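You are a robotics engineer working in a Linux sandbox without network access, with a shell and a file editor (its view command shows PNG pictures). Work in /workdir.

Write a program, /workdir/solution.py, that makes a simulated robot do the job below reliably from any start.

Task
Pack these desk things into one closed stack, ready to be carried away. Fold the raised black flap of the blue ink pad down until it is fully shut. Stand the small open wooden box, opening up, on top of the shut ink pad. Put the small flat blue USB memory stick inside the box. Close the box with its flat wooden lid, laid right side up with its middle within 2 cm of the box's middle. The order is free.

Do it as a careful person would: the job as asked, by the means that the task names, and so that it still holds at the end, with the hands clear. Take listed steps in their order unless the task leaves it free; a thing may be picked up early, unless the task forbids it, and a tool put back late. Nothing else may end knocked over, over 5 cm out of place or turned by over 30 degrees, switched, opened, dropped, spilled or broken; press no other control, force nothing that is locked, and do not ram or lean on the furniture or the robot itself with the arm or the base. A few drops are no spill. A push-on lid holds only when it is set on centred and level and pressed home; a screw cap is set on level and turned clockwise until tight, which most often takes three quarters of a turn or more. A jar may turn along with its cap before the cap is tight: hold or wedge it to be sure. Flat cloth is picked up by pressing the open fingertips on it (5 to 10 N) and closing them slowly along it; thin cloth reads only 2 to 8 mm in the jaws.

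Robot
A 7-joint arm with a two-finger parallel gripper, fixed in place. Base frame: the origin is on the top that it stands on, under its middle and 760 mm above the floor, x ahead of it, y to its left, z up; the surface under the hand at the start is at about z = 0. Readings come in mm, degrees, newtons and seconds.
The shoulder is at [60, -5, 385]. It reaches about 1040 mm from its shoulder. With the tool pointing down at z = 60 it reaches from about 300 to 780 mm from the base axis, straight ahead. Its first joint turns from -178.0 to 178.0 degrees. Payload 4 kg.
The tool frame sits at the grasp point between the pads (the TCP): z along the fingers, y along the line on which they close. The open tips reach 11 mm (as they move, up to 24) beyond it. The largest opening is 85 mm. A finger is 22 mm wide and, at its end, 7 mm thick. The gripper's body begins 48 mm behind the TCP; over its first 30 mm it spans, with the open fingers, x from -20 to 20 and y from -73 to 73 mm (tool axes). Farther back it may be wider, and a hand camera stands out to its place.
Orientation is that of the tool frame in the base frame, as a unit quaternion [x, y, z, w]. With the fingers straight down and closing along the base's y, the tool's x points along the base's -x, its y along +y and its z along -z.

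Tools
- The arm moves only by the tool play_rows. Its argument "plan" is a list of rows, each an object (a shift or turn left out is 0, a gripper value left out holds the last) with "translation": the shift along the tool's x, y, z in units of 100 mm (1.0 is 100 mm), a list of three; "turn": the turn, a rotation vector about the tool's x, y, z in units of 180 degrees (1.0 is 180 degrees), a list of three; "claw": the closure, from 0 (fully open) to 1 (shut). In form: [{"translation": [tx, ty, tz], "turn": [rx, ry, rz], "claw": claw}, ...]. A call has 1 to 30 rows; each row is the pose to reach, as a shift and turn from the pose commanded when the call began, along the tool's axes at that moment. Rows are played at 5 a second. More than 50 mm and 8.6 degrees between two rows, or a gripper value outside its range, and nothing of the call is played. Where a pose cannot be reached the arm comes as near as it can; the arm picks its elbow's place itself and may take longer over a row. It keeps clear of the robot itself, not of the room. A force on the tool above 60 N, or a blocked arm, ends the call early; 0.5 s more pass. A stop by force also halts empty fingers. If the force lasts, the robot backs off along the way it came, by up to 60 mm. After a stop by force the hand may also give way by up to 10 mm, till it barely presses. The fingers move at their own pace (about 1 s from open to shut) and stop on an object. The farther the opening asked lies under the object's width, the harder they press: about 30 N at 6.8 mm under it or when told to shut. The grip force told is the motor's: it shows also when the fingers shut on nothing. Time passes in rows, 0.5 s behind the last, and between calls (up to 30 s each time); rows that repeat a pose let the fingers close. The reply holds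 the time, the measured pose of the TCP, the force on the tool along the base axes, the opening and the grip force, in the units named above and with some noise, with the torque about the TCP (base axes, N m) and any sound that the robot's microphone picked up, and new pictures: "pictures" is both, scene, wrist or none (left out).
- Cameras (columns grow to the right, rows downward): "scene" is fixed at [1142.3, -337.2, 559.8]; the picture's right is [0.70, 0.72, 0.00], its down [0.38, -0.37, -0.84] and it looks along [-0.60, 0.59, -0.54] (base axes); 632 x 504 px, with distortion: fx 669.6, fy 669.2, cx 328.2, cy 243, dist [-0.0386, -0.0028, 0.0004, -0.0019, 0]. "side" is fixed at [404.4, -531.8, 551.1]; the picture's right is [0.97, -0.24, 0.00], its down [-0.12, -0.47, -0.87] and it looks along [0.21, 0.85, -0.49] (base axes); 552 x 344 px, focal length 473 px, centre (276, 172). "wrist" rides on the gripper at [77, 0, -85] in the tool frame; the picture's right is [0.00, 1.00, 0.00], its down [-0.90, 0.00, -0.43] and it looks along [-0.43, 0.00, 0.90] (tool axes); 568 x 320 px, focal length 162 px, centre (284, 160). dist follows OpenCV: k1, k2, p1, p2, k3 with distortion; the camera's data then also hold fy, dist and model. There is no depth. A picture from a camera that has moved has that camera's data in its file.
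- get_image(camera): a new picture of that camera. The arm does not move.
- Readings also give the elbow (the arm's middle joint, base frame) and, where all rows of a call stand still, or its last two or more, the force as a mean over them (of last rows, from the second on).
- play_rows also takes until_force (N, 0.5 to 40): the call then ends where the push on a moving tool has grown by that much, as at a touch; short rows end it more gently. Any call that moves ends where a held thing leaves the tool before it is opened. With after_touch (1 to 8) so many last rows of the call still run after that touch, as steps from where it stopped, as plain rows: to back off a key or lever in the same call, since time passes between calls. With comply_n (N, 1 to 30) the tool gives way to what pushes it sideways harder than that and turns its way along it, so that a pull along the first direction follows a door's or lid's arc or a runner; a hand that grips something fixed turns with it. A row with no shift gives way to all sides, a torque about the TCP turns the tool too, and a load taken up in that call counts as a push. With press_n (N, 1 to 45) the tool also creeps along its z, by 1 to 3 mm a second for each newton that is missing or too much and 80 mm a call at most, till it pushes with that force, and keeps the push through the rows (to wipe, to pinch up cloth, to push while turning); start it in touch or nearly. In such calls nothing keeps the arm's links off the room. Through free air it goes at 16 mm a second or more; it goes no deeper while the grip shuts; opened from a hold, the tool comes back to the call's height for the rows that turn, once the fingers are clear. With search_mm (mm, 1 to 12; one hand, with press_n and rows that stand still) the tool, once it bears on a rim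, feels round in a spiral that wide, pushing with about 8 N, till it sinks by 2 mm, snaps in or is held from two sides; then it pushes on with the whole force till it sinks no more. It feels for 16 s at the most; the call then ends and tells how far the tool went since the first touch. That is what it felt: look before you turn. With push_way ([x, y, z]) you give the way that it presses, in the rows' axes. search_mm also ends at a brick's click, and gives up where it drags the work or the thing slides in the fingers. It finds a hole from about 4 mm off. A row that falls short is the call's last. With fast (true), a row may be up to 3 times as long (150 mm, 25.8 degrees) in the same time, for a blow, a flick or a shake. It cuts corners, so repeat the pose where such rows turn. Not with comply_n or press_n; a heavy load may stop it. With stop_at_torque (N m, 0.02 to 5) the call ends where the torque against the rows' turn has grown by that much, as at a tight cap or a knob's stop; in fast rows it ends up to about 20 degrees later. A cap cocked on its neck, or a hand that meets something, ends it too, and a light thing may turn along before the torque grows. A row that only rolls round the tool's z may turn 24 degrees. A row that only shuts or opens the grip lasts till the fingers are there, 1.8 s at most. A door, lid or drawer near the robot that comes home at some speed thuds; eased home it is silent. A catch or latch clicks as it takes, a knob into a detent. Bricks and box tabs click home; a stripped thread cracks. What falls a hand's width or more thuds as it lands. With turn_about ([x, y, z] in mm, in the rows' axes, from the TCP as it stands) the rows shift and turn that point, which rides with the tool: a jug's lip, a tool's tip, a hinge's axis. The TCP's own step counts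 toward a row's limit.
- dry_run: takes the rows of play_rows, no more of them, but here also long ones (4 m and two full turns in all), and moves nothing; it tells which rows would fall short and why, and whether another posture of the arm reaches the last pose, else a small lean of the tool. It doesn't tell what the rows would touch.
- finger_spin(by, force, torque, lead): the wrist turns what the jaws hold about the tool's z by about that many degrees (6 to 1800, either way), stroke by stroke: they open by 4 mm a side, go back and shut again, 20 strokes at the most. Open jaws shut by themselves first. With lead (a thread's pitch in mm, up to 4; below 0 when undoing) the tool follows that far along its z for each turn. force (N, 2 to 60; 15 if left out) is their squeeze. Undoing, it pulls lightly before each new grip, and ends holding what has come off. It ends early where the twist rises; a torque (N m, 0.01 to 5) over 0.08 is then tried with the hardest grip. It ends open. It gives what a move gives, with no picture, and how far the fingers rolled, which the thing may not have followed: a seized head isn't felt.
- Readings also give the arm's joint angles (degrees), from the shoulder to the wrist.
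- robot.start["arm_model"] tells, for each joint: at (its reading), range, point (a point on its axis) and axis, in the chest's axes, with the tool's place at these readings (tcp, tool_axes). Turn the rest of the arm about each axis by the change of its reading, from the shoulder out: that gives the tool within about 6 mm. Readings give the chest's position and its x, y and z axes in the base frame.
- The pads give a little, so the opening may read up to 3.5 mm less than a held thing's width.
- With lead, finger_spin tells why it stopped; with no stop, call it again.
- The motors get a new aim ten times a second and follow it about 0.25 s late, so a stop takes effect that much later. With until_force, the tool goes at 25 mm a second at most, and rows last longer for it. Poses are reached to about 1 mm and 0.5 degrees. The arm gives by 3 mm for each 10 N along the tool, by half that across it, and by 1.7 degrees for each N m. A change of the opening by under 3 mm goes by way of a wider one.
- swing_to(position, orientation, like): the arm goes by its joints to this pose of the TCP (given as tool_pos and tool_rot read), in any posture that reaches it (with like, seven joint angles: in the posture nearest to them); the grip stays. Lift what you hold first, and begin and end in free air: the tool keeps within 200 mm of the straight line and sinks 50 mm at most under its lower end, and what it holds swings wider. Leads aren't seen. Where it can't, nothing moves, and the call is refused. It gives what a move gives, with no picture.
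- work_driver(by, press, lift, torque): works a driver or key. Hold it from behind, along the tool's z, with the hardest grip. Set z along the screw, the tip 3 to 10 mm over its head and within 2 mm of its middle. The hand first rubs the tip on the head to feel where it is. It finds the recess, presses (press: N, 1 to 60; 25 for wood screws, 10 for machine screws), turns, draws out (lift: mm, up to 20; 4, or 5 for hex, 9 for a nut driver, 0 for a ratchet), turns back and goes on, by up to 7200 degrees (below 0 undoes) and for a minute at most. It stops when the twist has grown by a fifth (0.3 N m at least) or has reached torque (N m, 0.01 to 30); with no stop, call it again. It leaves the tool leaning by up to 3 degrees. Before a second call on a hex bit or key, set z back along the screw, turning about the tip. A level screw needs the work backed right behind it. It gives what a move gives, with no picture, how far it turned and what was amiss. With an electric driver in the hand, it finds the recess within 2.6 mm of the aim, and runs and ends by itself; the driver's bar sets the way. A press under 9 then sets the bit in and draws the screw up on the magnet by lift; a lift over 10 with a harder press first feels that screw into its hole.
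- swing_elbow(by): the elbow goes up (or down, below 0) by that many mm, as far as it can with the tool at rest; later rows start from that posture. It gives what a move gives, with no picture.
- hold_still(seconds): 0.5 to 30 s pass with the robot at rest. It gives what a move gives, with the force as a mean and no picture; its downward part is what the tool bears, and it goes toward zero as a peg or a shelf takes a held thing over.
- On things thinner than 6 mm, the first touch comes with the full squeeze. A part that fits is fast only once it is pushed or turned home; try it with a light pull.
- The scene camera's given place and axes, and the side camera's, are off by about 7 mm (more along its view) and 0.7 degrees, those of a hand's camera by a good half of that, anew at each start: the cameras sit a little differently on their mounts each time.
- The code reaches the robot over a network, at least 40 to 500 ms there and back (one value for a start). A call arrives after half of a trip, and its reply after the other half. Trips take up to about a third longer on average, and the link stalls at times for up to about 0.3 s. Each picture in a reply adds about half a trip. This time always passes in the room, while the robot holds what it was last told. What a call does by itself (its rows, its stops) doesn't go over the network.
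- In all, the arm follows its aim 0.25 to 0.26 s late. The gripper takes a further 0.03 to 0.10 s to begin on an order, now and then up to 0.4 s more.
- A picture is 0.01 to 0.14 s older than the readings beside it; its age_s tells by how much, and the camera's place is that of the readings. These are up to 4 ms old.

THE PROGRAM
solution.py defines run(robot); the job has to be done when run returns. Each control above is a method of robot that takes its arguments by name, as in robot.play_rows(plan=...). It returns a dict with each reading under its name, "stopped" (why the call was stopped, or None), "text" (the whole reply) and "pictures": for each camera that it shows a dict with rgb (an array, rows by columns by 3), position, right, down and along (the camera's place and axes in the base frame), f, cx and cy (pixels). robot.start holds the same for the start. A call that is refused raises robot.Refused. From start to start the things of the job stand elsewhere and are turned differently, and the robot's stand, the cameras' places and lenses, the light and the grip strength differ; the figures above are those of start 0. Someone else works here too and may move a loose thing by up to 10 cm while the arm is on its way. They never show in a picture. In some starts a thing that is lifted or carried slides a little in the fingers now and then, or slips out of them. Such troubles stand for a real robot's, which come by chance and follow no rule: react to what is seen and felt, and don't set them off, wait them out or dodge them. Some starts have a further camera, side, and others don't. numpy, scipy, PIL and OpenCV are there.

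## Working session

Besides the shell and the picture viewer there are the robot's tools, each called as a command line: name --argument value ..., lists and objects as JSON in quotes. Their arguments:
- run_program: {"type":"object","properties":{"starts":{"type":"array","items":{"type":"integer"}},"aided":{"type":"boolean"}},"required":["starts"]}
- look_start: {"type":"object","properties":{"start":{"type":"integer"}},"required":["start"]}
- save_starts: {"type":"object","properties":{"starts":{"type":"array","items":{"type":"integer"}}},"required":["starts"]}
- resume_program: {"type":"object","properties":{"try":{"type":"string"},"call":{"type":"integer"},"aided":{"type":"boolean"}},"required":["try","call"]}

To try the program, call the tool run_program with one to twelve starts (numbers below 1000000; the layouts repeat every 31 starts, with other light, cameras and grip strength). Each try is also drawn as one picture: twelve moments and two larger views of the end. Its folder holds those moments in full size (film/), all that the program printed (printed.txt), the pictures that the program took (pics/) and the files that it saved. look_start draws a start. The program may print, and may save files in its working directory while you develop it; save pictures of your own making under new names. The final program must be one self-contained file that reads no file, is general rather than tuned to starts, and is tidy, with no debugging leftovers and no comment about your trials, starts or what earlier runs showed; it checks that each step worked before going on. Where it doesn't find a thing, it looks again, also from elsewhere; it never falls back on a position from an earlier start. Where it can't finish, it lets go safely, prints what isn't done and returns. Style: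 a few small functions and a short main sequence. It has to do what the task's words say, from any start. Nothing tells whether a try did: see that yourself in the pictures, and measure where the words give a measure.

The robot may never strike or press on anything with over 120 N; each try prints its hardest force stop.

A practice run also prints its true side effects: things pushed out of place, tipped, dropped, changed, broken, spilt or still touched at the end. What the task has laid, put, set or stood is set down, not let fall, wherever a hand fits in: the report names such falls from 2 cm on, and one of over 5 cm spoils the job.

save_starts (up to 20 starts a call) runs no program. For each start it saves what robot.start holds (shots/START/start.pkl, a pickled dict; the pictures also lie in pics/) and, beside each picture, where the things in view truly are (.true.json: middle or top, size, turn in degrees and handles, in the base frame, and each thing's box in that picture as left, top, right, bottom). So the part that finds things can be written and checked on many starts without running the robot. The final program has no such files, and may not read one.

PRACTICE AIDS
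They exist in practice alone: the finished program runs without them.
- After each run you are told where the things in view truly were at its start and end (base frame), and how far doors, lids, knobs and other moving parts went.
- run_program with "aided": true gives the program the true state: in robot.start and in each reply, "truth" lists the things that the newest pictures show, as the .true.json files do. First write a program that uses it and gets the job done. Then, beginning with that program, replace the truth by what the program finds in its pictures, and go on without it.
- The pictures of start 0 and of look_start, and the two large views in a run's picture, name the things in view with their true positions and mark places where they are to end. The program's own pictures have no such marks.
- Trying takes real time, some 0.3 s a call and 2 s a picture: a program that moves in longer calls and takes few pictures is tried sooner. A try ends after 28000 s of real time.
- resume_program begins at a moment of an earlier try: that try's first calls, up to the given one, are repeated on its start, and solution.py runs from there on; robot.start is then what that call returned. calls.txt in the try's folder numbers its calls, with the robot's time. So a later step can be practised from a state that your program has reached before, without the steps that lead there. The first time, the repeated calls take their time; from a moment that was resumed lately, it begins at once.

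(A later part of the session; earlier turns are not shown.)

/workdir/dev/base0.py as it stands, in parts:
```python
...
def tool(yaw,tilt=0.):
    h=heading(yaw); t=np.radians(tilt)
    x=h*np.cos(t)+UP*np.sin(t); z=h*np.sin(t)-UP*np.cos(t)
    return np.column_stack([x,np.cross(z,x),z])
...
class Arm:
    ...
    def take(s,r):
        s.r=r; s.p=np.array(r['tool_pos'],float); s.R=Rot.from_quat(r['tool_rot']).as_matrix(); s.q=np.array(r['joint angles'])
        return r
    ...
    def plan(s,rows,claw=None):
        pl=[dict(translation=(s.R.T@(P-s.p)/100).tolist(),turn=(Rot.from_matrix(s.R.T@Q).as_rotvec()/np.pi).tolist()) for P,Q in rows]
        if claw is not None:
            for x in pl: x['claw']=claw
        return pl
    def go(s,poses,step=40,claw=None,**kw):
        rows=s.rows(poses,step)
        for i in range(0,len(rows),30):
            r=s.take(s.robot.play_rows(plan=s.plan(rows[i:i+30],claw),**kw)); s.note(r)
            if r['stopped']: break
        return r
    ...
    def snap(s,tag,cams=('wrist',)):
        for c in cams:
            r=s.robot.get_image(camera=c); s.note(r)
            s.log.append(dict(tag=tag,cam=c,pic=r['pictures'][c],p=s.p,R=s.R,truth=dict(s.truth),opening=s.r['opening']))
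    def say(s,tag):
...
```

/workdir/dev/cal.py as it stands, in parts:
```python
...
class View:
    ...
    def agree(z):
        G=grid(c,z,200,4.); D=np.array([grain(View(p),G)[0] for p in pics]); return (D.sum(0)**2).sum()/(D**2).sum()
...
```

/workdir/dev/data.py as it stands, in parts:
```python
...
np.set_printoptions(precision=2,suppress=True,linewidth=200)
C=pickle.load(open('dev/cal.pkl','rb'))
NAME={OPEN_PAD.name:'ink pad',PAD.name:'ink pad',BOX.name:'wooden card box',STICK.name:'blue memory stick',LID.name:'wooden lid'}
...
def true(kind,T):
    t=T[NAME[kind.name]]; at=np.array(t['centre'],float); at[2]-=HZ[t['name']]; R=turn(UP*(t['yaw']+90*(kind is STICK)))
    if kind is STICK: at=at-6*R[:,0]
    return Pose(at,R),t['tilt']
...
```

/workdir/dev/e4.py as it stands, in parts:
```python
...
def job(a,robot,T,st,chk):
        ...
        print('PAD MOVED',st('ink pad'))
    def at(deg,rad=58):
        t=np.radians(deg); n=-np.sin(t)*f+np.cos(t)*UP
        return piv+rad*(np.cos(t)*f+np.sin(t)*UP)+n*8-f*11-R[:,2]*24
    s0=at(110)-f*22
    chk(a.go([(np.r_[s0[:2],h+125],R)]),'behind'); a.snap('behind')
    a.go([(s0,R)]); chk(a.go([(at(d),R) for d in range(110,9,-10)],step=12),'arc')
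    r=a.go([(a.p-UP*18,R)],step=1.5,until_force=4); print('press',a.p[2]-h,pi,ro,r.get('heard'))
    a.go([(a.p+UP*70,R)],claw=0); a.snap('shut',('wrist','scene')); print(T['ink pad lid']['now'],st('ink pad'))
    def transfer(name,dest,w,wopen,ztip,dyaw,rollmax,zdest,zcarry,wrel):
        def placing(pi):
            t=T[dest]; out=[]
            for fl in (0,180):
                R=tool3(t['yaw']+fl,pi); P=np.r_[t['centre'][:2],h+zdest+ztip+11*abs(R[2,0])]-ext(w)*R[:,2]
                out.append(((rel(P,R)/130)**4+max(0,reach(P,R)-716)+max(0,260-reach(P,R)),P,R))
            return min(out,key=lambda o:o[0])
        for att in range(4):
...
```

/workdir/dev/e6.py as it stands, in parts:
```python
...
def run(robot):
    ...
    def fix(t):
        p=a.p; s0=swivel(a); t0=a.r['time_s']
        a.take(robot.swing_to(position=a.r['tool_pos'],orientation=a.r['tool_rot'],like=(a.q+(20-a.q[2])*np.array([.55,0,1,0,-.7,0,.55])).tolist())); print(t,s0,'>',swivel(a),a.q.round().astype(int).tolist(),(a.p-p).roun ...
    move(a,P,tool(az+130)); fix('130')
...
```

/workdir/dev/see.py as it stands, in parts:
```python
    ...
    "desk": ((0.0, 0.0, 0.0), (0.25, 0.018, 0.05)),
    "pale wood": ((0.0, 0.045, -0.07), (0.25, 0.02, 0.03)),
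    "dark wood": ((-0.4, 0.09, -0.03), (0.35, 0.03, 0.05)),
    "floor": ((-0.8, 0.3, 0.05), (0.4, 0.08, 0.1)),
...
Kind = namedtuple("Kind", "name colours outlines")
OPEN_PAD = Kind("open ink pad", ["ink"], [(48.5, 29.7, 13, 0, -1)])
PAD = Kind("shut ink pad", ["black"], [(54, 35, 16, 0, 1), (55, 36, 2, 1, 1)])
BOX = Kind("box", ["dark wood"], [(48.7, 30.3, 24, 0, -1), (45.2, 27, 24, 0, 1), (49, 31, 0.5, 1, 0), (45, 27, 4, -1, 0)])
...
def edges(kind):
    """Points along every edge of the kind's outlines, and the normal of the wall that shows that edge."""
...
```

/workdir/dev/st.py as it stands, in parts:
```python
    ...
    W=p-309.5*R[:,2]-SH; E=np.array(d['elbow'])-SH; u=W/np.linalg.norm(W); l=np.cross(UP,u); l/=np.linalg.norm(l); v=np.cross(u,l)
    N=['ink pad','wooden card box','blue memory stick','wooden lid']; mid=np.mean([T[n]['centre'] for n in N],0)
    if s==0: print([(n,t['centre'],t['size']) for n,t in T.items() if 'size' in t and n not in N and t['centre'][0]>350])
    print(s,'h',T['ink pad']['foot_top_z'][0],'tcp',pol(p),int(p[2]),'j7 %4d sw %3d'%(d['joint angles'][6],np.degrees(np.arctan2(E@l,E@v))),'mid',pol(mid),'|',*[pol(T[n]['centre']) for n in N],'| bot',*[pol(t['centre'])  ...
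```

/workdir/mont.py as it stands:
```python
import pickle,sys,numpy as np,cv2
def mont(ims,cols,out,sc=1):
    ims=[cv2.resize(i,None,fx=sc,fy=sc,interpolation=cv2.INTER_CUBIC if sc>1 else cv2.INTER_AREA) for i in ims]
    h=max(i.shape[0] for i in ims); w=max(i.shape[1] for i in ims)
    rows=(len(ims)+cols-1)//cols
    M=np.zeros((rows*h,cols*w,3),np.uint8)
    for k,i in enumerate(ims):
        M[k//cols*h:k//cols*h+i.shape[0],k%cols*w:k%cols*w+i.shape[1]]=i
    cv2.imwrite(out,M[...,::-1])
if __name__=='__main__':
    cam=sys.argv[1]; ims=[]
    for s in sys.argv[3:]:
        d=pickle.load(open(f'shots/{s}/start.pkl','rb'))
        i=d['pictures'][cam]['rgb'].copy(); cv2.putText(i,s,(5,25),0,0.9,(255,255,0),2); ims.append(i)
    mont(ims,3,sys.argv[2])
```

```bash
cd /workdir && cat > dev/main.py <<'E'
"""Packs the ink pad, the wooden box, the memory stick and the lid into one closed stack.

Lengths are in mm and angles in degrees. A thing's frame sits in the middle of its underside,
with x along its long side.
"""
from collections import namedtuple
from itertools import combinations, product

import cv2
import numpy as np
from scipy.optimize import least_squares
from scipy.spatial.transform import Rotation

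UP = np.array([0.0, 0.0, 1.0])
SHOULDER = np.array([60.0, 0.0, 385.0])
HAND_LENGTH = 309.5
FULLY_OPEN = 85
LOOK_HEIGHT = 110

# Colours as (brightness, pinkness, yellowness) relative to the desk: mean and spread.
COLOURS = {
    "desk": ((0.0, 0.0, 0.0), (0.25, 0.018, 0.05)),
    "floor": ((-0.8, 0.3, 0.05), (0.4, 0.08, 0.1)),
    "pale wood": ((0.0, 0.045, -0.07), (0.25, 0.02, 0.03)),
    "dark wood": ((-0.4, 0.09, -0.03), (0.35, 0.03, 0.05)),
    "ink": ((-0.95, 0.03, -1.04), (0.4, 0.07, 0.15)),
    "blue": ((-0.5, -0.12, -0.68), (0.45, 0.09, 0.15)),
    "black": ((-1.5, 0.0, -0.3), (0.5, 0.1, 0.12)),
}

# A level rectangle of edges. wall: seen from outside (1), from inside (-1) or always (0).
# shade: its outside is mostly brighter (1), darker (-1) or either (0).
Outline = namedtuple("Outline", "half_length half_width height wall shade")
# outlines: the top comes first. seat: height over the desk in the finished stack.
Kind = namedtuple("Kind", "name colour outlines seat")
OPEN_PAD = Kind("open ink pad", "ink", (Outline(48.5, 29.7, 13, 0, -1),), 0)
PAD = Kind("shut ink pad", "black", (Outline(54, 35, 16, 0, 1), Outline(55, 36, 2, 1, 1)), 0)
BOX = Kind("box", "dark wood", (Outline(48.7, 30.3, 24, 0, -1), Outline(45.2, 27, 24, 0, 1),
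                                Outline(49, 31, 0.5, 1, 0), Outline(45, 27, 4, -1, 0)), 16)
STICK = Kind("memory stick", "blue", (Outline(22.3, 9.2, 9.5, 0, 1), Outline(22.5, 9.5, 1, 1, 1)), 20)
LID = Kind("lid", "pale wood", (Outline(48.5, 30.5, 8, 0, -1), Outline(48.7, 30.7, 3.3, 1, 0)), 37)

# How a thing is moved: onto what, its width, the fingers' opening round it, their height over its
# underside, how far the hand may lean sideways, its height on the way, and how exactly it must lie.
Move = namedtuple("Move", "onto width opening tips roll carry slack")
MOVES = {
    BOX: Move(PAD, 62, 80, 8, 8, 34, 9),
    STICK: Move(BOX, 19, 30, 1.5, 12, 47, 20),
    LID: Move(BOX, 62, 76, 2, 2, 47, 3),
}


class Mishap(Exception):
    """A step went wrong in a way that looking and trying again may mend."""


class Stuck(Exception):
    """The job cannot be finished."""


# ---------------------------------------------------------------- geometry

def turn(rotation_vectors):
    return Rotation.from_rotvec(rotation_vectors, degrees=True).as_matrix()


def turn_vector(axes):
    return Rotation.from_matrix(axes).as_rotvec(degrees=True)


def wrap(angle, period=360):
    return (angle + period / 2) % period - period / 2


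def bearing(vector):
    return np.degrees(np.arctan2(vector[1], vector[0]))


def apart(a, b):
    return np.linalg.norm((a - b)[..., :2], axis=-1)


def grid(middle, half, step):
    x, y = np.meshgrid(*[np.arange(-half, half + step / 2, step)] * 2)
    return middle + np.stack([x, y, 0 * x], -1)


class Pose(namedtuple("Pose", "at axes")):
    def point(self, local):
        return self.at + np.asarray(local) @ self.axes.T

    def then(self, other):
        return Pose(self.point(other.at), self.axes @ other.axes)

    def inverse(self):
        return Pose(-self.at @ self.axes, self.axes.T)

    def moved(self, by):
        return Pose(self.at + by, self.axes)

    def turned(self, yaw):
        return Pose(self.at, self.axes @ turn(UP * yaw))

    def level(self, height):
        return Pose(np.r_[self.at[:2], height], turn(UP * bearing(self.axes[:, 0])))

    def tilt(self):
        return np.degrees(np.arccos(min(1, self.axes[2, 2])))


# ---------------------------------------------------------------- pictures

def sample(image, pixels):
    flat = pixels.reshape(-1, pixels.shape[-2], 2).astype(np.float32)
    return cv2.remap(image, flat, None, cv2.INTER_LINEAR).reshape(pixels.shape[:-1] + image.shape[2:])


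class Camera:
    """A picture's geometry; mount corrects the given place (shift and turn in the camera's axes)."""

    def __init__(self, picture, mount):
        given = Pose(np.array(picture["position"]), np.column_stack([picture[k] for k in ("right", "down", "along")]))
        self.origin, self.axes = given.then(Pose(mount[:3], turn(mount[3:6])))
        self.focal, self.centre = picture["f"], np.array([picture["cx"], picture["cy"]]) - 0.5

    def pixels(self, points):
        local = (points - self.origin) @ self.axes
        return local[..., :2] / np.maximum(local[..., 2:], 1) * self.focal + self.centre

    def on_plane(self, pixels, height):
        rays = np.c_[(pixels - self.centre) / self.focal, np.ones(len(pixels))] @ self.axes.T
        return self.origin + rays * (height - self.origin[2]) / rays[:, 2:]


def tones(rgb):
    """Brightness, pinkness and yellowness relative to the desk, which cancels exposure and colour cast."""
    red, green, blue = np.moveaxis(np.log(cv2.GaussianBlur(np.float32(rgb), (0, 0), 0.7) + 8), -1, 0)
    tone = np.dstack([green, red - green - (green - blue) / 2, green - blue])
    wood = (green > np.median(green) - 0.1) & (green - blue > 0.15) & (red > green - 0.05)
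    return tone - np.median(tone[wood if wood.any() else ~wood], axis=0)


class View(Camera):
    """A picture as maps: each colour's likelihood, the edges' slopes and what is not hidden."""

    def __init__(self, picture, mount=np.zeros(6)):
        super().__init__(picture, mount)
        tone = tones(picture["rgb"])
        odds = {name: np.exp(-0.5 * np.square((tone - mean) / spread).sum(-1)) / np.prod(spread)
                for name, (mean, spread) in COLOURS.items()}
        total = sum(odds.values()) + 5
        self.colour = {name: np.float32(odd / total) for name, odd in odds.items()}
        shade = np.dstack([2 * np.exp(tone[..., 0] / 2), 3 * tone[..., 1], 1.5 * tone[..., 2]])
        slopes = np.gradient(shade, axis=(1, 0))
        busy = cv2.GaussianBlur(np.sqrt(np.square(slopes).sum((0, 3))), (0, 0), 2)
        self.slopes = [slope / (0.04 + 1.6 * busy[..., None]) for slope in slopes]
        self.clear = np.ones_like(busy)
        for polygon in picture.get("hidden", ()):
            self.hide(polygon)

    def hide(self, polygon):
        for image in (self.clear, *self.slopes):
            cv2.fillPoly(image, [np.int32(self.pixels(polygon))], 0)


def share(views, colour, points):
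    """How far each point has this colour in the views that show it; 0.5 where none does."""
    seen, votes = 0.1, 0.05
    for view in views:
        pixels = view.pixels(points)
        clear = sample(view.clear, pixels)
        seen, votes = seen + clear, votes + clear * sample(view.colour[colour], pixels)
    return votes / seen


# ---------------------------------------------------------------- calibration on the desk's grain

def grain(picture, camera, points):
    """The wood grain at these points of the desk as a grey image, and where there is wood."""
    red, green, blue = np.moveaxis(sample(np.float32(picture["rgb"]), camera.pixels(points)), -1, 0)
    wood = (red > 1.1 * blue) & (green > 0.62 * red) & (green > 0.45 * np.percentile(picture["rgb"][..., 1], 85))
    wood = cv2.erode(np.uint8(wood), np.ones((15, 15)))
    grey = np.log(red + green + blue + 10)
    detail = cv2.GaussianBlur(grey, (0, 0), 0.8) - cv2.GaussianBlur(grey, (0, 0), 5)
    return np.clip(detail, -0.06, 0.06) * wood, wood


def grain_matches(pictures, mount, middle, levels):
    """Pixels of pairs of pictures that show the same spot of the desk."""
    points = grid(middle, 240, 1.5)
    cameras = [Camera(picture, mount) for picture in pictures]
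    maps = [grain(picture, camera, points) for picture, camera in zip(pictures, cameras)]
    for i, j in combinations(range(len(pictures)), 2):
        first, second = (np.uint8(128 + 2000 * maps[k][0]) for k in (i, j))
        both = cv2.erode(maps[i][1] & maps[j][1], np.ones((15, 15)))
        spots = cv2.goodFeaturesToTrack(first, 150, 0.02, 10, mask=both, blockSize=11)
        if spots is None:
            continue
        there = cv2.calcOpticalFlowPyrLK(first, second, spots, None, maxLevel=levels)[0]
        back = cv2.calcOpticalFlowPyrLK(second, first, there, None, maxLevel=levels)[0]
        good = apart(back, spots)[:, 0] < 0.5
        yield [(k, cameras[k].pixels(points[0, 0] + np.pad(1.5 * cells[good, 0], ((0, 0), (0, 1)))))
               for k, cells in ((i, spots), (j, there))]


def calibrate(pictures, middle, desk=None):
    """The hand camera's mount and the desk's height (unless given) at which the pictures agree."""
    def agreement(height):
        points = grid(np.r_[middle[:2], height], 200, 4)
        maps = np.array([grain(picture, Camera(picture, np.zeros(6)), points)[0] for picture in pictures])
        return np.square(maps.sum(0)).sum() / (np.square(maps).sum() + 1e-9)

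    def misfit(guess):
        cameras = [Camera(picture, guess) for picture in pictures]
        gaps = [cameras[i].on_plane(a, guess[6]) - cameras[j].on_plane(b, guess[6]) for (i, a), (j, b) in matches]
        prior = np.r_[guess[:3] / 10, guess[3:6]]
        known = [] if desk is None else np.full(500, guess[6] - desk)
        return np.concatenate([gap[:, :2].ravel() for gap in gaps] + [prior, known])

    guess = np.r_[np.zeros(6), max(range(-100, 101, 10), key=agreement) if desk is None else desk]
    for levels in (2, 0):
        matches = list(grain_matches(pictures, guess, np.r_[middle[:2], guess[6]], levels))
        guess = least_squares(misfit, guess, loss="soft_l1").x
        guess = least_squares(misfit, guess, loss="cauchy", f_scale=0.5).x
    return guess[:6], guess[6]


# ---------------------------------------------------------------- finding things

def candidates(kind, views, near, radius, step=2.5):
    """The two best level poses round near whose top has the kind's colour while its surroundings don't."""
    top = kind.outlines[0]
    points = grid(near + UP * 0.7 * top.height, radius + 70, step)
    colour = share(views, kind.colour, points)
    yaws, scores = np.arange(0, 180, 6), []
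    for yaw in yaws:
        x, y, _ = np.moveaxis(abs(grid(0, 75, step) @ turn(UP * yaw)), -1, 0)
        outside = np.maximum(x - top.half_length, y - top.half_width)
        inner, ring = outside < 0, (outside > 4) & (outside < 16)
        scores.append(cv2.filter2D(colour, -1, np.float32(inner / inner.sum() - ring / ring.sum())))
    best = np.where(apart(points, near) < radius, np.max(scores, 0), 0)
    for _ in range(2):
        cell = np.unravel_index(best.argmax(), best.shape)
        yield best[cell], Pose(np.r_[points[cell][:2], near[2]], turn(UP * yaws[np.argmax(scores, 0)[cell]]))
        best[apart(points, points[cell]) < 30] = 0


def sides(outline, margin=0):
    """Points along the four sides of an outline grown by margin."""
    along = np.linspace(-0.85, 0.85, 12)
    return np.array([np.c_[(x - y * along) * outline.half_length + x * margin,
                           (y + x * along) * outline.half_width + y * margin, 0 * along + outline.height]
                     for x, y in ((1, 0), (-1, 0), (0, 1), (0, -1))])


def edge_strength(kind, view, at, axes):
    """For many poses, how clearly the view shows the kind's edges there."""
    points = np.concatenate([sides(outline) for outline in kind.outlines])
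    _, _, _, wall, shade = np.repeat(kind.outlines, 4, axis=0).T
    normals = np.tile([(1, 0, 0), (-1, 0, 0), (0, 1, 0), (0, -1, 0)], (len(kind.outlines), 1)) * wall[:, None]
    normals[:, 2] = wall == 0
    to_base = axes.transpose(0, 2, 1)
    world = points @ to_base[:, None] + at[:, None, None]
    visible = np.clip((normals @ to_base * (view.origin - world[:, :, 0])).sum(-1) / 20, 0, 1)
    pixels = view.pixels(world)
    run = pixels[:, :, -1:] - pixels[:, :, :1]
    run /= np.linalg.norm(run, axis=-1, keepdims=True) + 1e-6
    dx, dy = (sample(slope, pixels).reshape(*pixels.shape[:2], 2, -1, 3).mean(3) for slope in view.slopes)
    outward = dy * run[..., :1] - dx * run[..., 1:]
    outward[..., 0] *= np.where(outward[..., 0] * shade[:, None] < 0, 0.3, 1)
    return (np.log1p(np.linalg.norm(outward, axis=-1)).mean(-1) * visible).sum(-1)


def fit(kind, views, pose, spread=(3, 3, 0, 0, 0, 3)):
    """Shifts and turns the pose, by about spread in its own axes, until its edges match the views."""
    random = np.random.default_rng(0)
    freedom = np.count_nonzero(spread)
    steps = random.normal(0, spread, (100 * freedom ** 2, 6))
    for done in range(4 * freedom):
        at, axes = pose.point(steps[:, :3]), pose.axes @ turn(steps[:, 3:])
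        score = np.mean([edge_strength(kind, view, at, axes) for view in views], axis=0)
        elite = steps[np.argsort(-score)[:20]]
        a, b, c = elite[random.integers(20, size=(3, 180))]
        steps = np.r_[elite, a + (b - c) / 3 + random.normal(0, spread, a.shape) / 4 * 0.5 ** (done / freedom)]
    return score.max(), Pose(at[score.argmax()], axes[score.argmax()])


def likeness(kind, views, pose):
    """Near 1 where the top has the kind's colour and that colour ends on all four sides."""
    top = kind.outlines[0]
    inside = share(views, kind.colour, pose.point(sides(top) * (0.7, 0.5, 1))).mean()
    outside = share(views, kind.colour, pose.point(sides(top, 14))).mean(1)
    return inside - np.sort(outside)[-2:].mean()


def locate(kind, views, areas, may_lean=False):
    """The kind's pose within the areas (middle at the height of its underside, radius), or None."""
    guesses = sorted((guess for area in areas for guess in candidates(kind, views, *area)), key=lambda g: -g[0])
    fits = []
    for _, pose in [guess for guess in guesses[:3] if guess[0] > 0.25]:
        score, flat = fit(kind, views, pose)
        fits.append((score, flat))
        if may_lean:
            score, leaning = fit(kind, views, pose, (4, 4, 6, 12, 12, 4))
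            fits.append((score / 1.2, leaning))
    fits = [(score, pose) for score, pose in fits if likeness(kind, views, pose) > 0.3]
    return max(fits, key=lambda f: f[0])[1] if fits else None


# ---------------------------------------------------------------- the arm

def tip_reach(opening):
    """How far the fingertips reach beyond the TCP."""
    return np.sqrt(57.15 ** 2 - (opening / 2 - 4.9) ** 2) - 32.6


def wrist(pose):
    return pose.point(-HAND_LENGTH * UP) - SHOULDER


def wrist_roll(pose):
    """The hand's turn against the arm: 0 with the camera on the far side."""
    return wrap(bearing(pose.axes[:, 1]) + 90 - bearing(wrist(pose)))


def strain(pose):
    """How awkward a hand pose is for the arm; over 8 it is out of reach."""
    reach = np.linalg.norm(wrist(pose))
    return (wrist_roll(pose) / 125) ** 4 + max(0, reach - 620) / 100 + max(0, reach - 714, 265 - reach)


def hand_axes(yaw, pitch=0, roll=0):
    """Fingers down, the camera towards yaw; pitch tips the fingers that way."""
    return Rotation.from_euler("ZYX", [yaw, -pitch, 180 + roll], degrees=True).as_matrix()


def fingertips_at(point, axes, opening):
    """The hand pose whose fingertips are round the point, their lowest corner at its height."""
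    corner = 11 * abs(axes[2, 0]) + (opening / 2 + 4) * abs(axes[2, 1])
    return Pose(point + corner * UP - tip_reach(opening) * axes[:, 2], axes)


def easiest(effort, yaws=(0, 180), max_roll=0):
    """The hand axes with the least effort(axes) and lean, and that cost."""
    options = product(yaws, range(-15, 56, 5), range(-max_roll, max_roll + 1, 2))
    return min(((effort(hand_axes(yaw, pitch, roll)) + (pitch / (25 if pitch > 0 else 12)) ** 2
                 + (roll / (max_roll + 0.1)) ** 2 + yaw % 180 / 90, hand_axes(yaw, pitch, roll))
                for yaw, pitch, roll in options), key=lambda option: option[0])


class Hand:
    def __init__(self, robot):
        self.robot, self.held_width = robot, None
        self.read(robot.start)

    def read(self, reply):
        self.pose = Pose(np.array(reply["tool_pos"]), Rotation.from_quat(reply["tool_rot"]).as_matrix())
        self.opening, self.joints = reply["opening"], np.array(reply["joint angles"])
        stopped = reply.get("stopped") or ""
        if self.held_width and (self.opening < self.held_width - 5 or "left the tool" in stopped):
            self.held_width = None
            raise Mishap("the thing slipped out of the fingers")
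        return stopped

    def follow(self, poses, step=40, **limits):
        """Moves through the poses in straight lines; true if a touch (until_force) ended the move."""
        path = [self.pose]
        for goal in poses:
            start = path[-1]
            shift, twist = goal.at - start.at, turn_vector(start.axes.T @ goal.axes)
            count = int(max(np.linalg.norm(shift) / step, np.linalg.norm(twist) / 8)) + 1
            path += [Pose(start.at + shift * part, start.axes @ turn(twist * part))
                     for part in np.arange(1, count + 1) / count]
        for first in range(1, len(path), 30):
            rows = [self.pose.inverse().then(pose) for pose in path[first:first + 30]]
            plan = [{"translation": (row.at / 100).tolist(), "turn": (turn_vector(row.axes) / 180).tolist()}
                    for row in rows]
            stopped = self.read(self.robot.play_rows(plan=plan, **limits))
            if "as was asked" in stopped:
                return True
            if stopped:
                raise Mishap(stopped)
        return False

    def travel(self, goal):
        """Moves through free air, turning the hand the way round that the last joint allows."""
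        start = self.pose
        roll = self.joints[6] + wrap(wrist_roll(start) - self.joints[6])
        swing = UP * (wrist_roll(goal) - roll + wrap(bearing(wrist(goal)) - bearing(wrist(start))))
        lean = turn_vector((turn(swing) @ start.axes).T @ goal.axes)
        legs = int(abs(swing[2]) // 45) + 1
        for part in np.arange(1, legs + 1) / legs:
            axes = turn(swing * part) @ start.axes @ turn(lean * part)
            self.follow([Pose(start.at + (goal.at - start.at) * part, axes)])
            self.tuck_elbow()
        self.follow([goal])

    def tuck_elbow(self):
        """Keeps the elbow high and a little to the left; turning the hand makes it sag sideways."""
        off = 20 - self.joints[2]
        if abs(off) > 10:
            like = self.joints + off * np.array([0.55, 0, 1, 0, -0.7, 0, 0.55])
            quaternion = Rotation.from_matrix(self.pose.axes).as_quat()
            try:
                self.read(self.robot.swing_to(position=self.pose.at.tolist(), orientation=quaternion.tolist(),
                                              like=like.tolist()))
            except self.robot.Refused:
                self.read(self.robot.swing_elbow(by=300))

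    def rise_to(self, height):
        if height > self.pose.at[2] + 3:
            self.follow([self.pose.moved(UP * (height - self.pose.at[2]))], step=20)

    def set_opening(self, width):
        self.held_width = None
        self.read(self.robot.play_rows(plan=[{"claw": 1 - width / FULLY_OPEN}]))

    def picture(self):
        """A picture from the hand camera, with the outlines of the fingers that hide part of it."""
        picture = self.robot.get_image(camera="wrist")["pictures"]["wrist"]
        gap, tip = self.opening / 2 - 1, tip_reach(self.opening) + 2
        finger = np.array([(12, gap + 10, tip), (12, gap, tip), (-12, gap, tip), (-12, gap, -35),
                           (-12, 0, -35), (-12, 0, -60), (20, 80, -60), (16, 45 + gap / 2, -25)])
        return dict(picture, hidden=[self.pose.point(finger * (1, side, 1)) for side in (-1, 1)])


# ---------------------------------------------------------------- keeping track of the things

class Bench:
    """The hand, the calibration and where each thing was last seen."""

    def __init__(self, robot):
        self.robot, self.hand = robot, Hand(robot)
        self.mount, self.desk, self.seen = np.zeros(6), 0.0, {}
        self.middle = self.hand.pose.at * (1, 1, 0)

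    def view(self):
        return View(self.hand.picture(), self.mount)

    def note(self, kinds, views, near, radius, close=False):
        """Looks for the kinds round near, in close views also on the pad; returns those found."""
        found = {}
        for kind in kinds:
            areas = [(np.r_[near[:2], self.desk], radius)]
            stacked = close and kind in MOVES and PAD in self.seen and apart(near, self.seen[PAD].at) < radius
            if stacked:
                areas += [(self.seen[PAD].at + UP * height, 80) for height in {kind.seat, min(20, kind.seat)}]
            pose = locate(kind, views, areas, may_lean=close and kind in MOVES)
            if pose is not None:
                found[kind] = self.seen[kind] = pose
        return found

    def glance(self, kinds):
        """A rough look for the kinds with the fixed camera."""
        picture = self.robot.get_image(camera="scene")["pictures"]["scene"]
        return self.note(kinds, [View(picture)], self.middle, 500)

    def survey(self, sideways=0):
        """Pictures from four sides, high over the middle of the things."""
        outward = self.middle - SHOULDER * (1, 1, 0)
        centre = Pose(SHOULDER * (1, 1, 0), turn(UP * bearing(outward)))
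        distance, way = np.clip(np.linalg.norm(outward), 380, 560), 1 if self.hand.joints[6] > 0 else -1
        self.hand.set_opening(FULLY_OPEN)
        pictures = []
        for out, height, yaw, pitch in (0, 220, 100, 0), (50, 190, 35, 15), (-30, 170, -35, 0), (30, 190, -100, 15):
            self.hand.travel(centre.then(Pose((distance + out, sideways, height), hand_axes(way * yaw, pitch))))
            pictures.append(self.hand.picture())
        return pictures

    def look(self, spot):
        """Two close views of a spot: one from above, one from a little towards the middle."""
        def stand(axes):
            back = axes[:, 0] * (1, 1, 0) * (17 + 140 * axes[2, 0])
            return spot.level(self.desk).then(Pose(UP * LOOK_HEIGHT - back, axes))

        first = stand(easiest(lambda axes: strain(stand(axes)), (0, 90, 180, 270))[1])
        self.hand.rise_to(self.desk + LOOK_HEIGHT)
        self.hand.set_opening(FULLY_OPEN)
        views = []
        for pose in first.moved(70 * turn(UP * bearing(self.middle - spot.at))[:, 0]), first:
            self.hand.travel(pose)
            views.append(self.view())
        return views

    def find(self, kind):
        """The kind's pose from close by, searching more widely if it is not where it was last seen."""
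        for sideways in (0, 0, 60, -60, 0):
            for _ in range(2 if kind in self.seen else 0):
                spot = self.seen[kind]
                if not self.note([kind], self.look(spot), spot.at, 200, close=True):
                    break
                if apart(spot.at, self.seen[kind].at) < 40:
                    return self.seen[kind]
            self.hand.rise_to(self.desk + LOOK_HEIGHT)
            views = [View(picture, self.mount) for picture in self.survey(sideways)]
            if not self.note([kind], views, self.middle, 380):
                self.glance([kind])
        raise Stuck(f"the {kind.name} is not to be found")


def get_bearings(bench):
    """Finds the things roughly, calibrates the hand camera over them and finds them again with it."""
    kinds = (OPEN_PAD, BOX, STICK, LID)
    if bench.glance(kinds):
        bench.middle = np.mean([pose.at for pose in bench.seen.values()], axis=0)
    bench.pictures = bench.survey()
    bench.mount, bench.desk = calibrate(bench.pictures, bench.hand.pose.at)
    if bench.note(kinds, [View(picture, bench.mount) for picture in bench.pictures], bench.middle, 350):
        bench.middle = np.mean([pose.at for pose in bench.seen.values()], axis=0) * (1, 1, 0)


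# ---------------------------------------------------------------- the flap

def on_flap(angle, out, behind=0):
    """A point by the flap, in the pad's frame with x away from the hinge."""
    return np.array([-37, 0, 8]) + turn([0, -angle, 0]) @ (out, 0, behind)


def flap_shows(views, front):
    """How far the views show a raised black flap at the back of this pad frame."""
    points = np.array([[on_flap(110, out) + (0, y, 0) for y in range(-45, 46, 10)] for out in range(25, 66, 10)])
    return share(views, "black", front.point(points)).mean()


def fold_flap(bench, front):
    """Sweeps the shut fingers over the flap from behind and presses it home; returns the height felt."""
    hand = bench.hand
    path = [on_flap(angle, 58, 8) - (11, 0, 0) for angle in range(110, 9, -10)]
    path.insert(0, path[0] - (22, 0, 0))

    def pose_at(point, axes):
        return front.then(Pose(point - tip_reach(0) * axes[:, 2], axes))

    _, axes = easiest(lambda axes: max(strain(pose_at(path[k], axes)) for k in (0, -1)), max_roll=10)
    behind = pose_at(path[0], axes)
    hand.travel(behind.moved(UP * 40))
    if hand.follow([behind], until_force=3) or flap_shows([bench.view()], front) < 0.45:
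        raise Mishap("the flap is not where it was")
    hand.set_opening(0)
    hand.follow([pose_at(point, axes) for point in path], step=12, until_force=8)
    if not hand.follow([hand.pose.moved(-18 * UP)], step=1.5, until_force=4):
        raise Mishap("the fingers missed the flap")
    return hand.pose.at[2] - fingertips_at(np.zeros(3), hand.pose.axes, 0).at[2]


def shut_flap(bench):
    pad = bench.find(OPEN_PAD)
    for _ in range(5):
        views = bench.look(pad)
        if bench.note([OPEN_PAD], views, pad.at, 200, close=True):
            pad = bench.seen[OPEN_PAD]
        front = max(pad.turned(90), pad.turned(-90), key=lambda pose: flap_shows(views, pose))
        try:
            desk = fold_flap(bench, front) - PAD.outlines[0].height
        except Mishap as mishap:
            print("Trying again:", mishap)
            continue
        if abs(desk - bench.desk) < 4 and bench.note([PAD], bench.look(pad), pad.at, 40, close=True):
            bench.mount, bench.desk = calibrate(bench.pictures, bench.middle, desk)
            bench.seen[PAD] = bench.seen[PAD].level(bench.desk)
            return
    raise Stuck("the flap does not shut")


# ---------------------------------------------------------------- moving things

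def seat(bench, kind):
    """Where the kind belongs, going by where the thing under it was last seen."""
    return bench.seen[MOVES[kind].onto].level(bench.desk + kind.seat)


def in_place(bench, kind):
    if kind not in bench.seen or MOVES[kind].onto not in bench.seen:
        return False
    off = seat(bench, kind).inverse().then(bench.seen[kind])
    askew = 0 if kind is STICK else max(abs(wrap(bearing(off.axes[:, 0]), 180)), off.tilt())
    return max(np.linalg.norm(off.at[:2]), askew) < MOVES[kind].slack and abs(off.at[2]) < 5


def either_way(pose, grip):
    """The easier of the two hand poses that put a thing, held at grip, at this pose or turned half round."""
    return min((pose.turned(yaw).then(grip.inverse()) for yaw in (0, 180)), key=strain)


def drag(bench, kind):
    """Slides a thing that cannot be gripped where it lies to bare desk, under the shut fingertips."""
    hand, pose = bench.hand, bench.seen[kind]
    views, top = bench.look(pose), pose.point(UP * kind.outlines[-1].height)
    shifts = [70 * turn(UP * yaw)[:, 0] for yaw in range(0, 360, 20)]
    ground = np.r_[top[:2], bench.desk]
    shift = max(shifts, key=lambda shift: share(views, "desk", grid(ground + shift, 60, 5)).mean()
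                - apart(top + shift, bench.middle) / 1000)
    frame = pose.level(top[2])
    _, axes = easiest(lambda axes: strain(frame.then(fingertips_at(np.zeros(3), axes, 0))), (0, 90, 180, 270))
    touch = frame.then(fingertips_at(np.zeros(3), axes, 0))
    hand.set_opening(0)
    hand.travel(touch.moved(UP * 50))
    if hand.follow([touch.moved(-10 * UP)], step=4, until_force=3):
        hand.follow([hand.pose.moved(shift)], step=4, press_n=4)
        bench.seen[kind] = pose.moved(shift)


def pick_up(bench, kind):
    """Grips the thing and lifts it; returns its pose in the hand, or None if the fingers don't get at it."""
    hand, move, pose = bench.hand, MOVES[kind], bench.find(kind)
    tips = UP * move.tips
    if kind is LID and pose.at[2] > bench.desk + LID.seat - 5:
        tips = UP * (bench.desk + LID.seat + 4.5 - pose.at[2])

    def effort(axes):
        hold = fingertips_at(tips, axes, move.width)
        return strain(pose.then(hold)) + strain(either_way(seat(bench, kind), hold.inverse()))

    cost, axes = easiest(effort, max_roll=move.roll)
    if cost > 12 or pose.tilt() > 25:
        return None
    grasp = pose.then(fingertips_at(tips, axes, move.width))
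    hand.travel(grasp.moved(UP * 60))
    hand.set_opening(move.opening)
    hand.follow([grasp.moved(20 * pose.axes[:, 2])], until_force=4)
    hand.follow([grasp], step=5, until_force=4)
    view = bench.view()
    now = fit(kind, [view], pose)[1]
    if likeness(kind, [view], now) < 0.15 or apart(now.at, pose.at) > 6:
        raise Mishap(f"the {kind.name} is not where it was")
    if np.linalg.norm(hand.pose.at - grasp.at) > 4:
        return None
    hand.set_opening(move.width - 10)
    if not -6 < hand.opening - move.width < 4:
        return None
    hand.held_width, grip = hand.opening, hand.pose.inverse().then(now)
    grip = grip.moved((0, -hand.pose.inverse().point(now.point(tips))[1], 0)) if abs(axes[2, 1]) < 0.05 else grip
    hand.follow([hand.pose.moved(UP * max(8, bench.desk + move.carry - pose.at[2]))], step=12)
    return grip


def take_aim(bench, kind, grip):
    """From beside the seat, measures the held thing and the one it goes onto; returns the grip, or None."""
    hand, move = bench.hand, MOVES[kind]
    over = either_way(seat(bench, kind), grip).moved(UP * (move.carry - kind.seat))
    heading = turn(UP * (bearing(over.axes[:, 1]) + 90))
    hand.travel(min((over.moved(heading @ (-45, side, 0)) for side in (-90, 90)),
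                    key=lambda pose: strain(pose) + apart(pose.at, hand.pose.at) / 100))
    view = bench.view()
    held = fit(kind, [view], hand.pose.then(grip), (3, 1, 0, 0, 0, 1))[1]
    corners = sides(kind.outlines[0], 4).reshape(-1, 3)
    view.hide(held.point(corners[cv2.convexHull(np.float32(corners[:, :2]), returnPoints=False)[:, 0]]))
    base = locate(move.onto, [view], [(bench.seen[move.onto].at, 40)])
    if base is None:
        return None
    bench.seen[move.onto] = base
    return hand.pose.inverse().then(held)


def put_down(bench, kind, grip, pose):
    """Lowers the held thing at this pose until it touches, and lets go."""
    hand, move = bench.hand, MOVES[kind]
    goal = either_way(pose, grip)
    hand.travel(goal.moved(UP * (bench.desk + move.carry - pose.at[2])))
    hand.follow([goal.moved(UP * 7)], step=5, until_force=3)
    hand.follow([goal.moved(UP * -6)], step=2, until_force=3)
    bench.seen[kind] = hand.pose.then(grip)
    hand.set_opening(min(move.opening, move.width + 9))
    hand.rise_to(bench.desk + LOOK_HEIGHT)


def transfer(bench, kind):
    if MOVES[kind].onto not in bench.seen:
        bench.find(MOVES[kind].onto)
    grip = pick_up(bench, kind)
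    if grip is None:
        bench.hand.set_opening(MOVES[kind].opening)
        return drag(bench, kind)
    origin = bench.seen[kind]
    try:
        aimed = take_aim(bench, kind, grip)
        if aimed is None:
            put_down(bench, kind, grip, origin)
            bench.find(MOVES[kind].onto)
        else:
            put_down(bench, kind, aimed, seat(bench, kind))
    except Mishap:
        bench.seen[kind] = bench.hand.pose.then(grip)
        raise


def next_to_move(bench):
    """Looks at the stack and returns the lowest thing that is not in place, or None if all are."""
    views = bench.look(bench.seen[PAD])
    near = bench.seen[PAD].at
    if bench.note([LID], views, near, 90, close=True) and bench.seen[LID].at[2] > bench.desk + 6:
        return None if all(in_place(bench, kind) for kind in MOVES) else LID
    for kind in BOX, STICK:
        if not (bench.note([kind], views, near, 90, close=True) and in_place(bench, kind)):
            return kind
    return LID


def build_stack(bench):
    for _ in range(14):
        try:
            kind = next_to_move(bench)
            if kind is None:
                return
            transfer(bench, kind)
        except Mishap as mishap:
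            print("Trying again:", mishap)
    raise Stuck("too many tries")


def run(robot):
    bench = Bench(robot)
    try:
        get_bearings(bench)
        shut_flap(bench)
        build_stack(bench)
        print("The stack is packed.")
    except (Stuck, Mishap) as reason:
        print("Not finished:", reason)
    bench.hand.rise_to(bench.desk + LOOK_HEIGHT)
E
cat > dev/hook.py <<'E'


# ======== development hooks (not part of the final program)
import pickle as _pickle, time as _time, traceback as _tb
_LOG=[]; _T={}; _PICS=[]; _ST={}
class _Proxy:
    def __init__(s,r): s.r=r; s.start=r.start; s.Refused=r.Refused; s.note(r.start)
    def note(s,x):
        t=x.get('truth')
        if t:
            for y in (t.get('things',t) if isinstance(t,dict) else t): _T[y['name']]=y
    def __getattr__(s,n):
        def f(**k):
            x=getattr(s.r,n)(**k); s.note(x)
            if n=='get_image': pic=x['pictures'][k['camera']]; pic['id']=len(_PICS); _PICS.append(dict(pic=pic,truth=dict(_T),cam=k['camera']))
            else: _LOG.append(('call',n,{a:b for a,b in k.items() if a!='plan'},{a:x.get(a) for a in ('time_s','tool_pos','tool_rot','opening','joint angles','elbow','stopped','heard','wrist_force')}))
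            return x
        return f
_vi=View.__init__
def _vinit(self,picture,mount=np.zeros(6)):
    _vi(self,picture,mount); self.id=picture.get('id'); self.mount=np.array(mount)
    if self.id is not None: _PICS[self.id]['pic']=picture
View.__init__=_vinit
def _plain(x):
    if isinstance(x,Pose): return ('pose',np.array(x.at),np.array(x.axes))
    if isinstance(x,Kind): return x.name
    if isinstance(x,View): return ('view',x.id,x.mount)
    if isinstance(x,(list,tuple)): return [_plain(y) for y in x]
    if isinstance(x,(Bench,dict)): return None
    return x
def _trace(name):
    f=globals()[name]
    def g(*a,**k):
        _LOG.append(('in',name,len(_PICS)))
        try: r=f(*a,**k)
        except Exception as e: _LOG.append(('raise',name,repr(e))); raise
        _LOG.append(('out',name,_plain(a),k,_plain(r))); return r
    globals()[name]=g
for _n in 'locate calibrate fold_flap flap_shows drag pick_up take_aim put_down next_to_move'.split(): _trace(_n)
_run=run
def run(robot):
    t=_time.process_time()
    try: _run(_Proxy(robot))
    except Exception: print(_tb.format_exc()[-700:])
    finally: _pickle.dump(dict(log=_LOG,pics=_PICS,cpu=_time.process_time()-t),open('log.pkl','wb'))
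E
cat > dev/ev5.py <<'E'
import sys; sys.path[:0]=['dev','.']
import pickle,glob,json,time
from main import *
np.set_printoptions(precision=2,suppress=True,linewidth=200)
N={OPEN_PAD:'ink pad',BOX:'wooden card box',STICK:'blue memory stick',LID:'wooden lid'}
for s in range(int(sys.argv[1]),int(sys.argv[2])):
    d=pickle.load(open(f'shots/{s}/start.pkl','rb')); t=time.time()
    T={t['name']:t for t in json.load(open(glob.glob(f'shots/{s}/pics/*scene*.true.json')[0]))['things']}
    v=View(d['pictures']['scene']); o=[]; P=[]
    for k,n in N.items():
        p=locate(k,[v],[(np.array(d['tool_pos'])*(1,1,0),500)])
        o.append('  --    ' if p is None else '%4d %.2f'%(apart(p.at,np.array(T[n]['centre'])),likeness(k,[v],p)))
        if p is not None: P.append(p.at)
    print(s,*o,'| %d'%apart(np.mean(P,0),np.mean([T[n]['centre'] for n in N.values()],0)),'%.1fs'%(time.time()-t),sep=' |')
E
python dev/ev5.py 0 20 > /tmp/o1 & python dev/ev5.py 20 40 > /tmp/o2; wait; cat /tmp/o1 /tmp/o2; python -c "
import sys; sys.path[:0]=['dev']
from main import *
import base0
print(abs(hand_axes(30,20,7)-base0.tool(30,20)@turn([7,0,0])).max(), on_flap(110,58,8))"
```

```text
0 |  13 0.89 |  13 0.48 |   7 0.84 |  11 0.70 || 11 |5.3s
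1 |  25 0.88 |  32 0.35 |  30 0.85 |  23 0.53 || 27 |5.6s
2 |   3 0.79 |  --     |   6 0.81 |   4 0.68 || 41 |5.1s
3 |  14 0.88 |  15 0.51 |  16 0.84 |  15 0.62 || 15 |5.2s
4 |   4 0.88 |   5 0.72 |   9 0.86 |   5 0.63 || 6 |5.8s
5 |   1 0.88 |   4 0.48 |   4 0.87 |   0 0.71 || 2 |6.7s
6 |  39 0.88 |  --     |  56 0.87 |  34 0.54 || 79 |5.6s
7 |  11 0.88 |  12 0.45 |  10 0.87 |  10 0.40 || 10 |6.0s
8 |   3 0.88 |   7 0.37 |   5 0.78 |   5 0.52 || 5 |5.6s
9 |  12 0.36 |  15 0.44 | 550 0.49 |  --     || 223 |5.9s
10 |  16 0.60 | 224 0.49 |  14 0.84 |  19 0.66 || 64 |4.8s
11 |  --     |   0 0.32 |   2 0.86 |   3 0.68 || 43 |5.1s
12 |  22 0.89 |  24 0.33 | 477 0.38 |  --     || 180 |5.3s
13 |  15 0.89 |  15 0.47 |  15 0.82 |   8 0.49 || 13 |5.4s
14 |   9 0.88 |  11 0.75 |   9 0.85 |   9 0.52 || 9 |5.0s
15 |  13 0.88 |  14 0.36 |  16 0.87 |  13 0.70 || 14 |5.1s
16 |  21 0.88 |  21 0.54 |  22 0.87 |  27 0.61 || 23 |5.5s
17 |  11 0.88 |  --     |  24 0.87 |  15 0.35 || 60 |4.9s
18 |  25 0.88 |  33 0.62 |  31 0.85 |  16 0.47 || 26 |5.8s
19 |  15 0.88 |  12 0.45 |  18 0.86 |  12 0.35 || 14 |5.3s
20 |  82 0.88 |  74 0.32 |  64 0.85 |  76 0.72 || 74 |5.4s
21 |  21 0.88 |  26 0.31 |  25 0.86 |   3 0.71 || 18 |5.5s
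22 |  46 0.88 |  56 0.31 |  47 0.84 |  37 0.41 || 46 |5.4s
23 |  31 0.88 |  --     |  29 0.86 |  30 0.58 || 59 |5.0s
24 |  10 0.89 |  --     |   9 0.82 |  --     || 39 |5.8s
25 |   6 0.88 |   2 0.37 |   2 0.85 |   2 0.39 || 2 |5.5s
26 |  33 0.52 | 285 0.41 |  38 0.80 |  31 0.55 || 58 |5.6s
27 |  13 0.88 |  16 0.31 |   9 0.86 |  16 0.57 || 13 |5.3s
28 |   4 0.88 |   2 0.57 |   6 0.87 |   6 0.76 || 4 |5.3s
29 |   4 0.59 |   1 0.35 |   4 0.83 |   1 0.74 || 2 |5.2s
30 |  15 0.88 |  24 0.78 |  29 0.87 |  --     || 26 |5.6s
31 |   7 0.89 |   6 0.38 |   3 0.86 |   9 0.65 || 6 |5.6s
32 |  43 0.88 |  49 0.40 |  39 0.82 |  26 0.48 || 39 |5.8s
33 |  25 0.68 | 300 0.35 |  32 0.81 |  23 0.61 || 67 |5.5s
34 |  14 0.88 |  13 0.52 |  10 0.84 |  13 0.62 || 12 |5.1s
35 |   4 0.88 |   5 0.74 |   5 0.86 |   5 0.55 || 4 |4.9s
36 |   2 0.88 |  --     |   3 0.80 |   3 0.57 || 67 |6.2s
37 |  26 0.76 |  21 0.32 |  21 0.87 |  25 0.56 || 23 |5.4s
38 |  19 0.89 |  14 0.34 |  18 0.85 |  --     || 39 |6.4s
39 |   2 0.88 |  --     |   3 0.87 |   2 0.66 || 53 |4.2s
3.3306690738754696e-16 [-64.4   0.   59.8]
```

```bash
cd /workdir
cat > dev/colfit.py <<'E'
import sys; sys.path[:0]=['dev','.']
import pickle,glob,json,time
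from main import *
from scipy.optimize import minimize
np.set_printoptions(precision=3,suppress=True,linewidth=200)
C=pickle.load(open('dev/cal.pkl','rb')); rng=np.random.default_rng(0)
X={k:[] for k in COLOURS}; X['other']=[]
def rect(t,hx,hy,z,dy=0,off=0,n=60):
    return (rng.uniform(-1,1,(n,3))*(hx,hy,0)+(off,0,0))@turn(UP*(t['yaw']+dy)).T+np.r_[t['centre'][:2],t['foot_top_z'][0]+z]
def add(pic,m,T,wrist,shut,stage):
    cam=Camera(pic,m); F=tones(pic['rgb']); H,W=F.shape[:2]
    def get(P):
        u=cam.pixels(P); k=(u>3).all(1)&(u[:,0]<W-3)&(u[:,1]<(175 if wrist else H-3))
        return sample(F,u[k][None])[0] if k.any() else np.zeros((0,3))
    def put(c,P,test):
        f=get(P)
        if len(f)>10 and test(f).mean()>.9: X[c].append(f)
    wood=lambda f:(f[:,2]>-.2)&(f[:,2]<.2)
    if any(T[n]['tilt']>3 for n in ('wooden lid','wooden card box')): return
    if apart(np.array(T['wooden lid']['centre']),np.array(T['wooden card box']['centre']))>60:
        put('dark wood',rect(T['wooden card box'],44,26,20),wood)
    put('pale wood',rect(T['wooden lid'],44,26,8),wood)
    put('blue',rect(T['blue memory stick'],18,6,10,90,-6,30),lambda f:f[:,2]<-.35)
    if not shut: put('ink',rect(T['ink pad'],44,25,13),lambda f:f[:,2]<-.7)
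    elif stage=='shut' and T['ink pad lid']['now'] if False else stage=='shut': put('black',rect(T['ink pad'],50,30,16),lambda f:(f[:,2]<-.15)&(f[:,2]>-.6))
    N=['ink pad','wooden card box','blue memory stick','wooden lid']; h=T['ink pad']['foot_top_z'][0]
    P=np.mean([T[n]['centre'] for n in N],0)*(1,1,0)+rng.uniform(-1,1,(300,3))*(220,220,0)+UP*h; u=cam.pixels(P); k=np.ones(len(P),bool)
    for n in N[1::2]:
        t=T[n]; c=np.array([(x,y,z) for x in(-53,53) for y in(-35,35) for z in (0,t['size'][2])])@turn(UP*t['yaw']).T+np.r_[t['centre'][:2],t['foot_top_z'][0]]
        hull=cv2.convexHull(np.float32(cam.pixels(c))); k&=np.array([cv2.pointPolygonTest(hull,tuple(map(float,p)),False)<0 for p in u])
    f=get(P[k]); fl=(f[:,1]>.16)&(f[:,2]>-.2); X['floor'].append(f[fl]); f=f[~fl]; X['desk'].append(f[(f[:,2]>-.17)&(f[:,2]<.25)&(f[:,0]>-.9)&(f[:,1]>-.1)])
for f in C:
    for l in pickle.load(open(f,'rb')):
        w=l['tag'].split()[0]
        if l['cam']=='wrist' and w!='start' and not any('start%d/'%s in f and w not in('survey','pad') for s in (6,20,22)): add(l['pic'],C[f][:6],l['truth'],True,w not in('survey','pad','behind'),'shut' if w=='shut' or l['tag'].endswith('box') and w in('hover','beside') else '')
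for s in range(40):
    d=pickle.load(open(f'shots/{s}/start.pkl','rb'))
    T={t['name']:t for t in json.load(open(glob.glob(f'shots/{s}/pics/*scene*.true.json')[0]))['things']}
    if T['ink pad']['foot_top_z'][0]>-99: add(d['pictures']['scene'],np.zeros(6),T,False,False,'')
X={k:np.concatenate(v) for k,v in X.items() if v}
for k,x in X.items(): print(k,len(x),np.median(x,0),(np.percentile(x,90,0)-np.percentile(x,10,0))/2.56,'corr',np.corrcoef(x.T)[[0,0,1],[1,2,2]])
pickle.dump(X,open('/tmp/X.pkl','wb'))
import matplotlib
E
python dev/colfit.py 2>&1 | tail -9
cat > dev/colplot.py <<'E'
import sys; sys.path[:0]=['dev','.']
import pickle,numpy as np,cv2
from mont import mont
X=pickle.load(open('/tmp/X.pkl','rb')); R=[(-1.5,.7),(-.08,.22),(-.25,.2)]; ims=[]
for a,b in ((2,1),(0,1),(0,2)):
    im=np.stack([np.histogram2d(X[k][:,b],X[k][:,a],100,[R[b],R[a]])[0]/len(X[k]) for k in('dark wood','desk','pale wood')],-1)
    ims.append(np.uint8(np.clip(np.sqrt(im/im.max((0,1)))*300,0,255))[::-1].copy())
mont(ims,3,'v/a.png',4)
E
python dev/colplot.py
```

```text
pale wood 8094 [ 0.008  0.058 -0.069] [0.119 0.013 0.024] corr [-0.313 -0.239  0.261]
dark wood 7958 [-0.466  0.104 -0.03 ] [0.254 0.019 0.037] corr [-0.498 -0.188  0.269]
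ink 4899 [-0.99   0.037 -1.035] [0.08  0.026 0.037] corr [ 0.173 -0.084  0.31 ]
blue 3637 [-0.442 -0.076 -0.67 ] [0.172 0.068 0.074] corr [0.639 0.697 0.898]
black 1051 [-1.037 -0.047 -0.321] [0.292 0.017 0.03 ] corr [0.353 0.152 0.03 ]
Traceback (most recent call last):
  File "/workdir/dev/colfit.py", line 43, in <module>
    import matplotlib
ModuleNotFoundError: No module named 'matplotlib'
```

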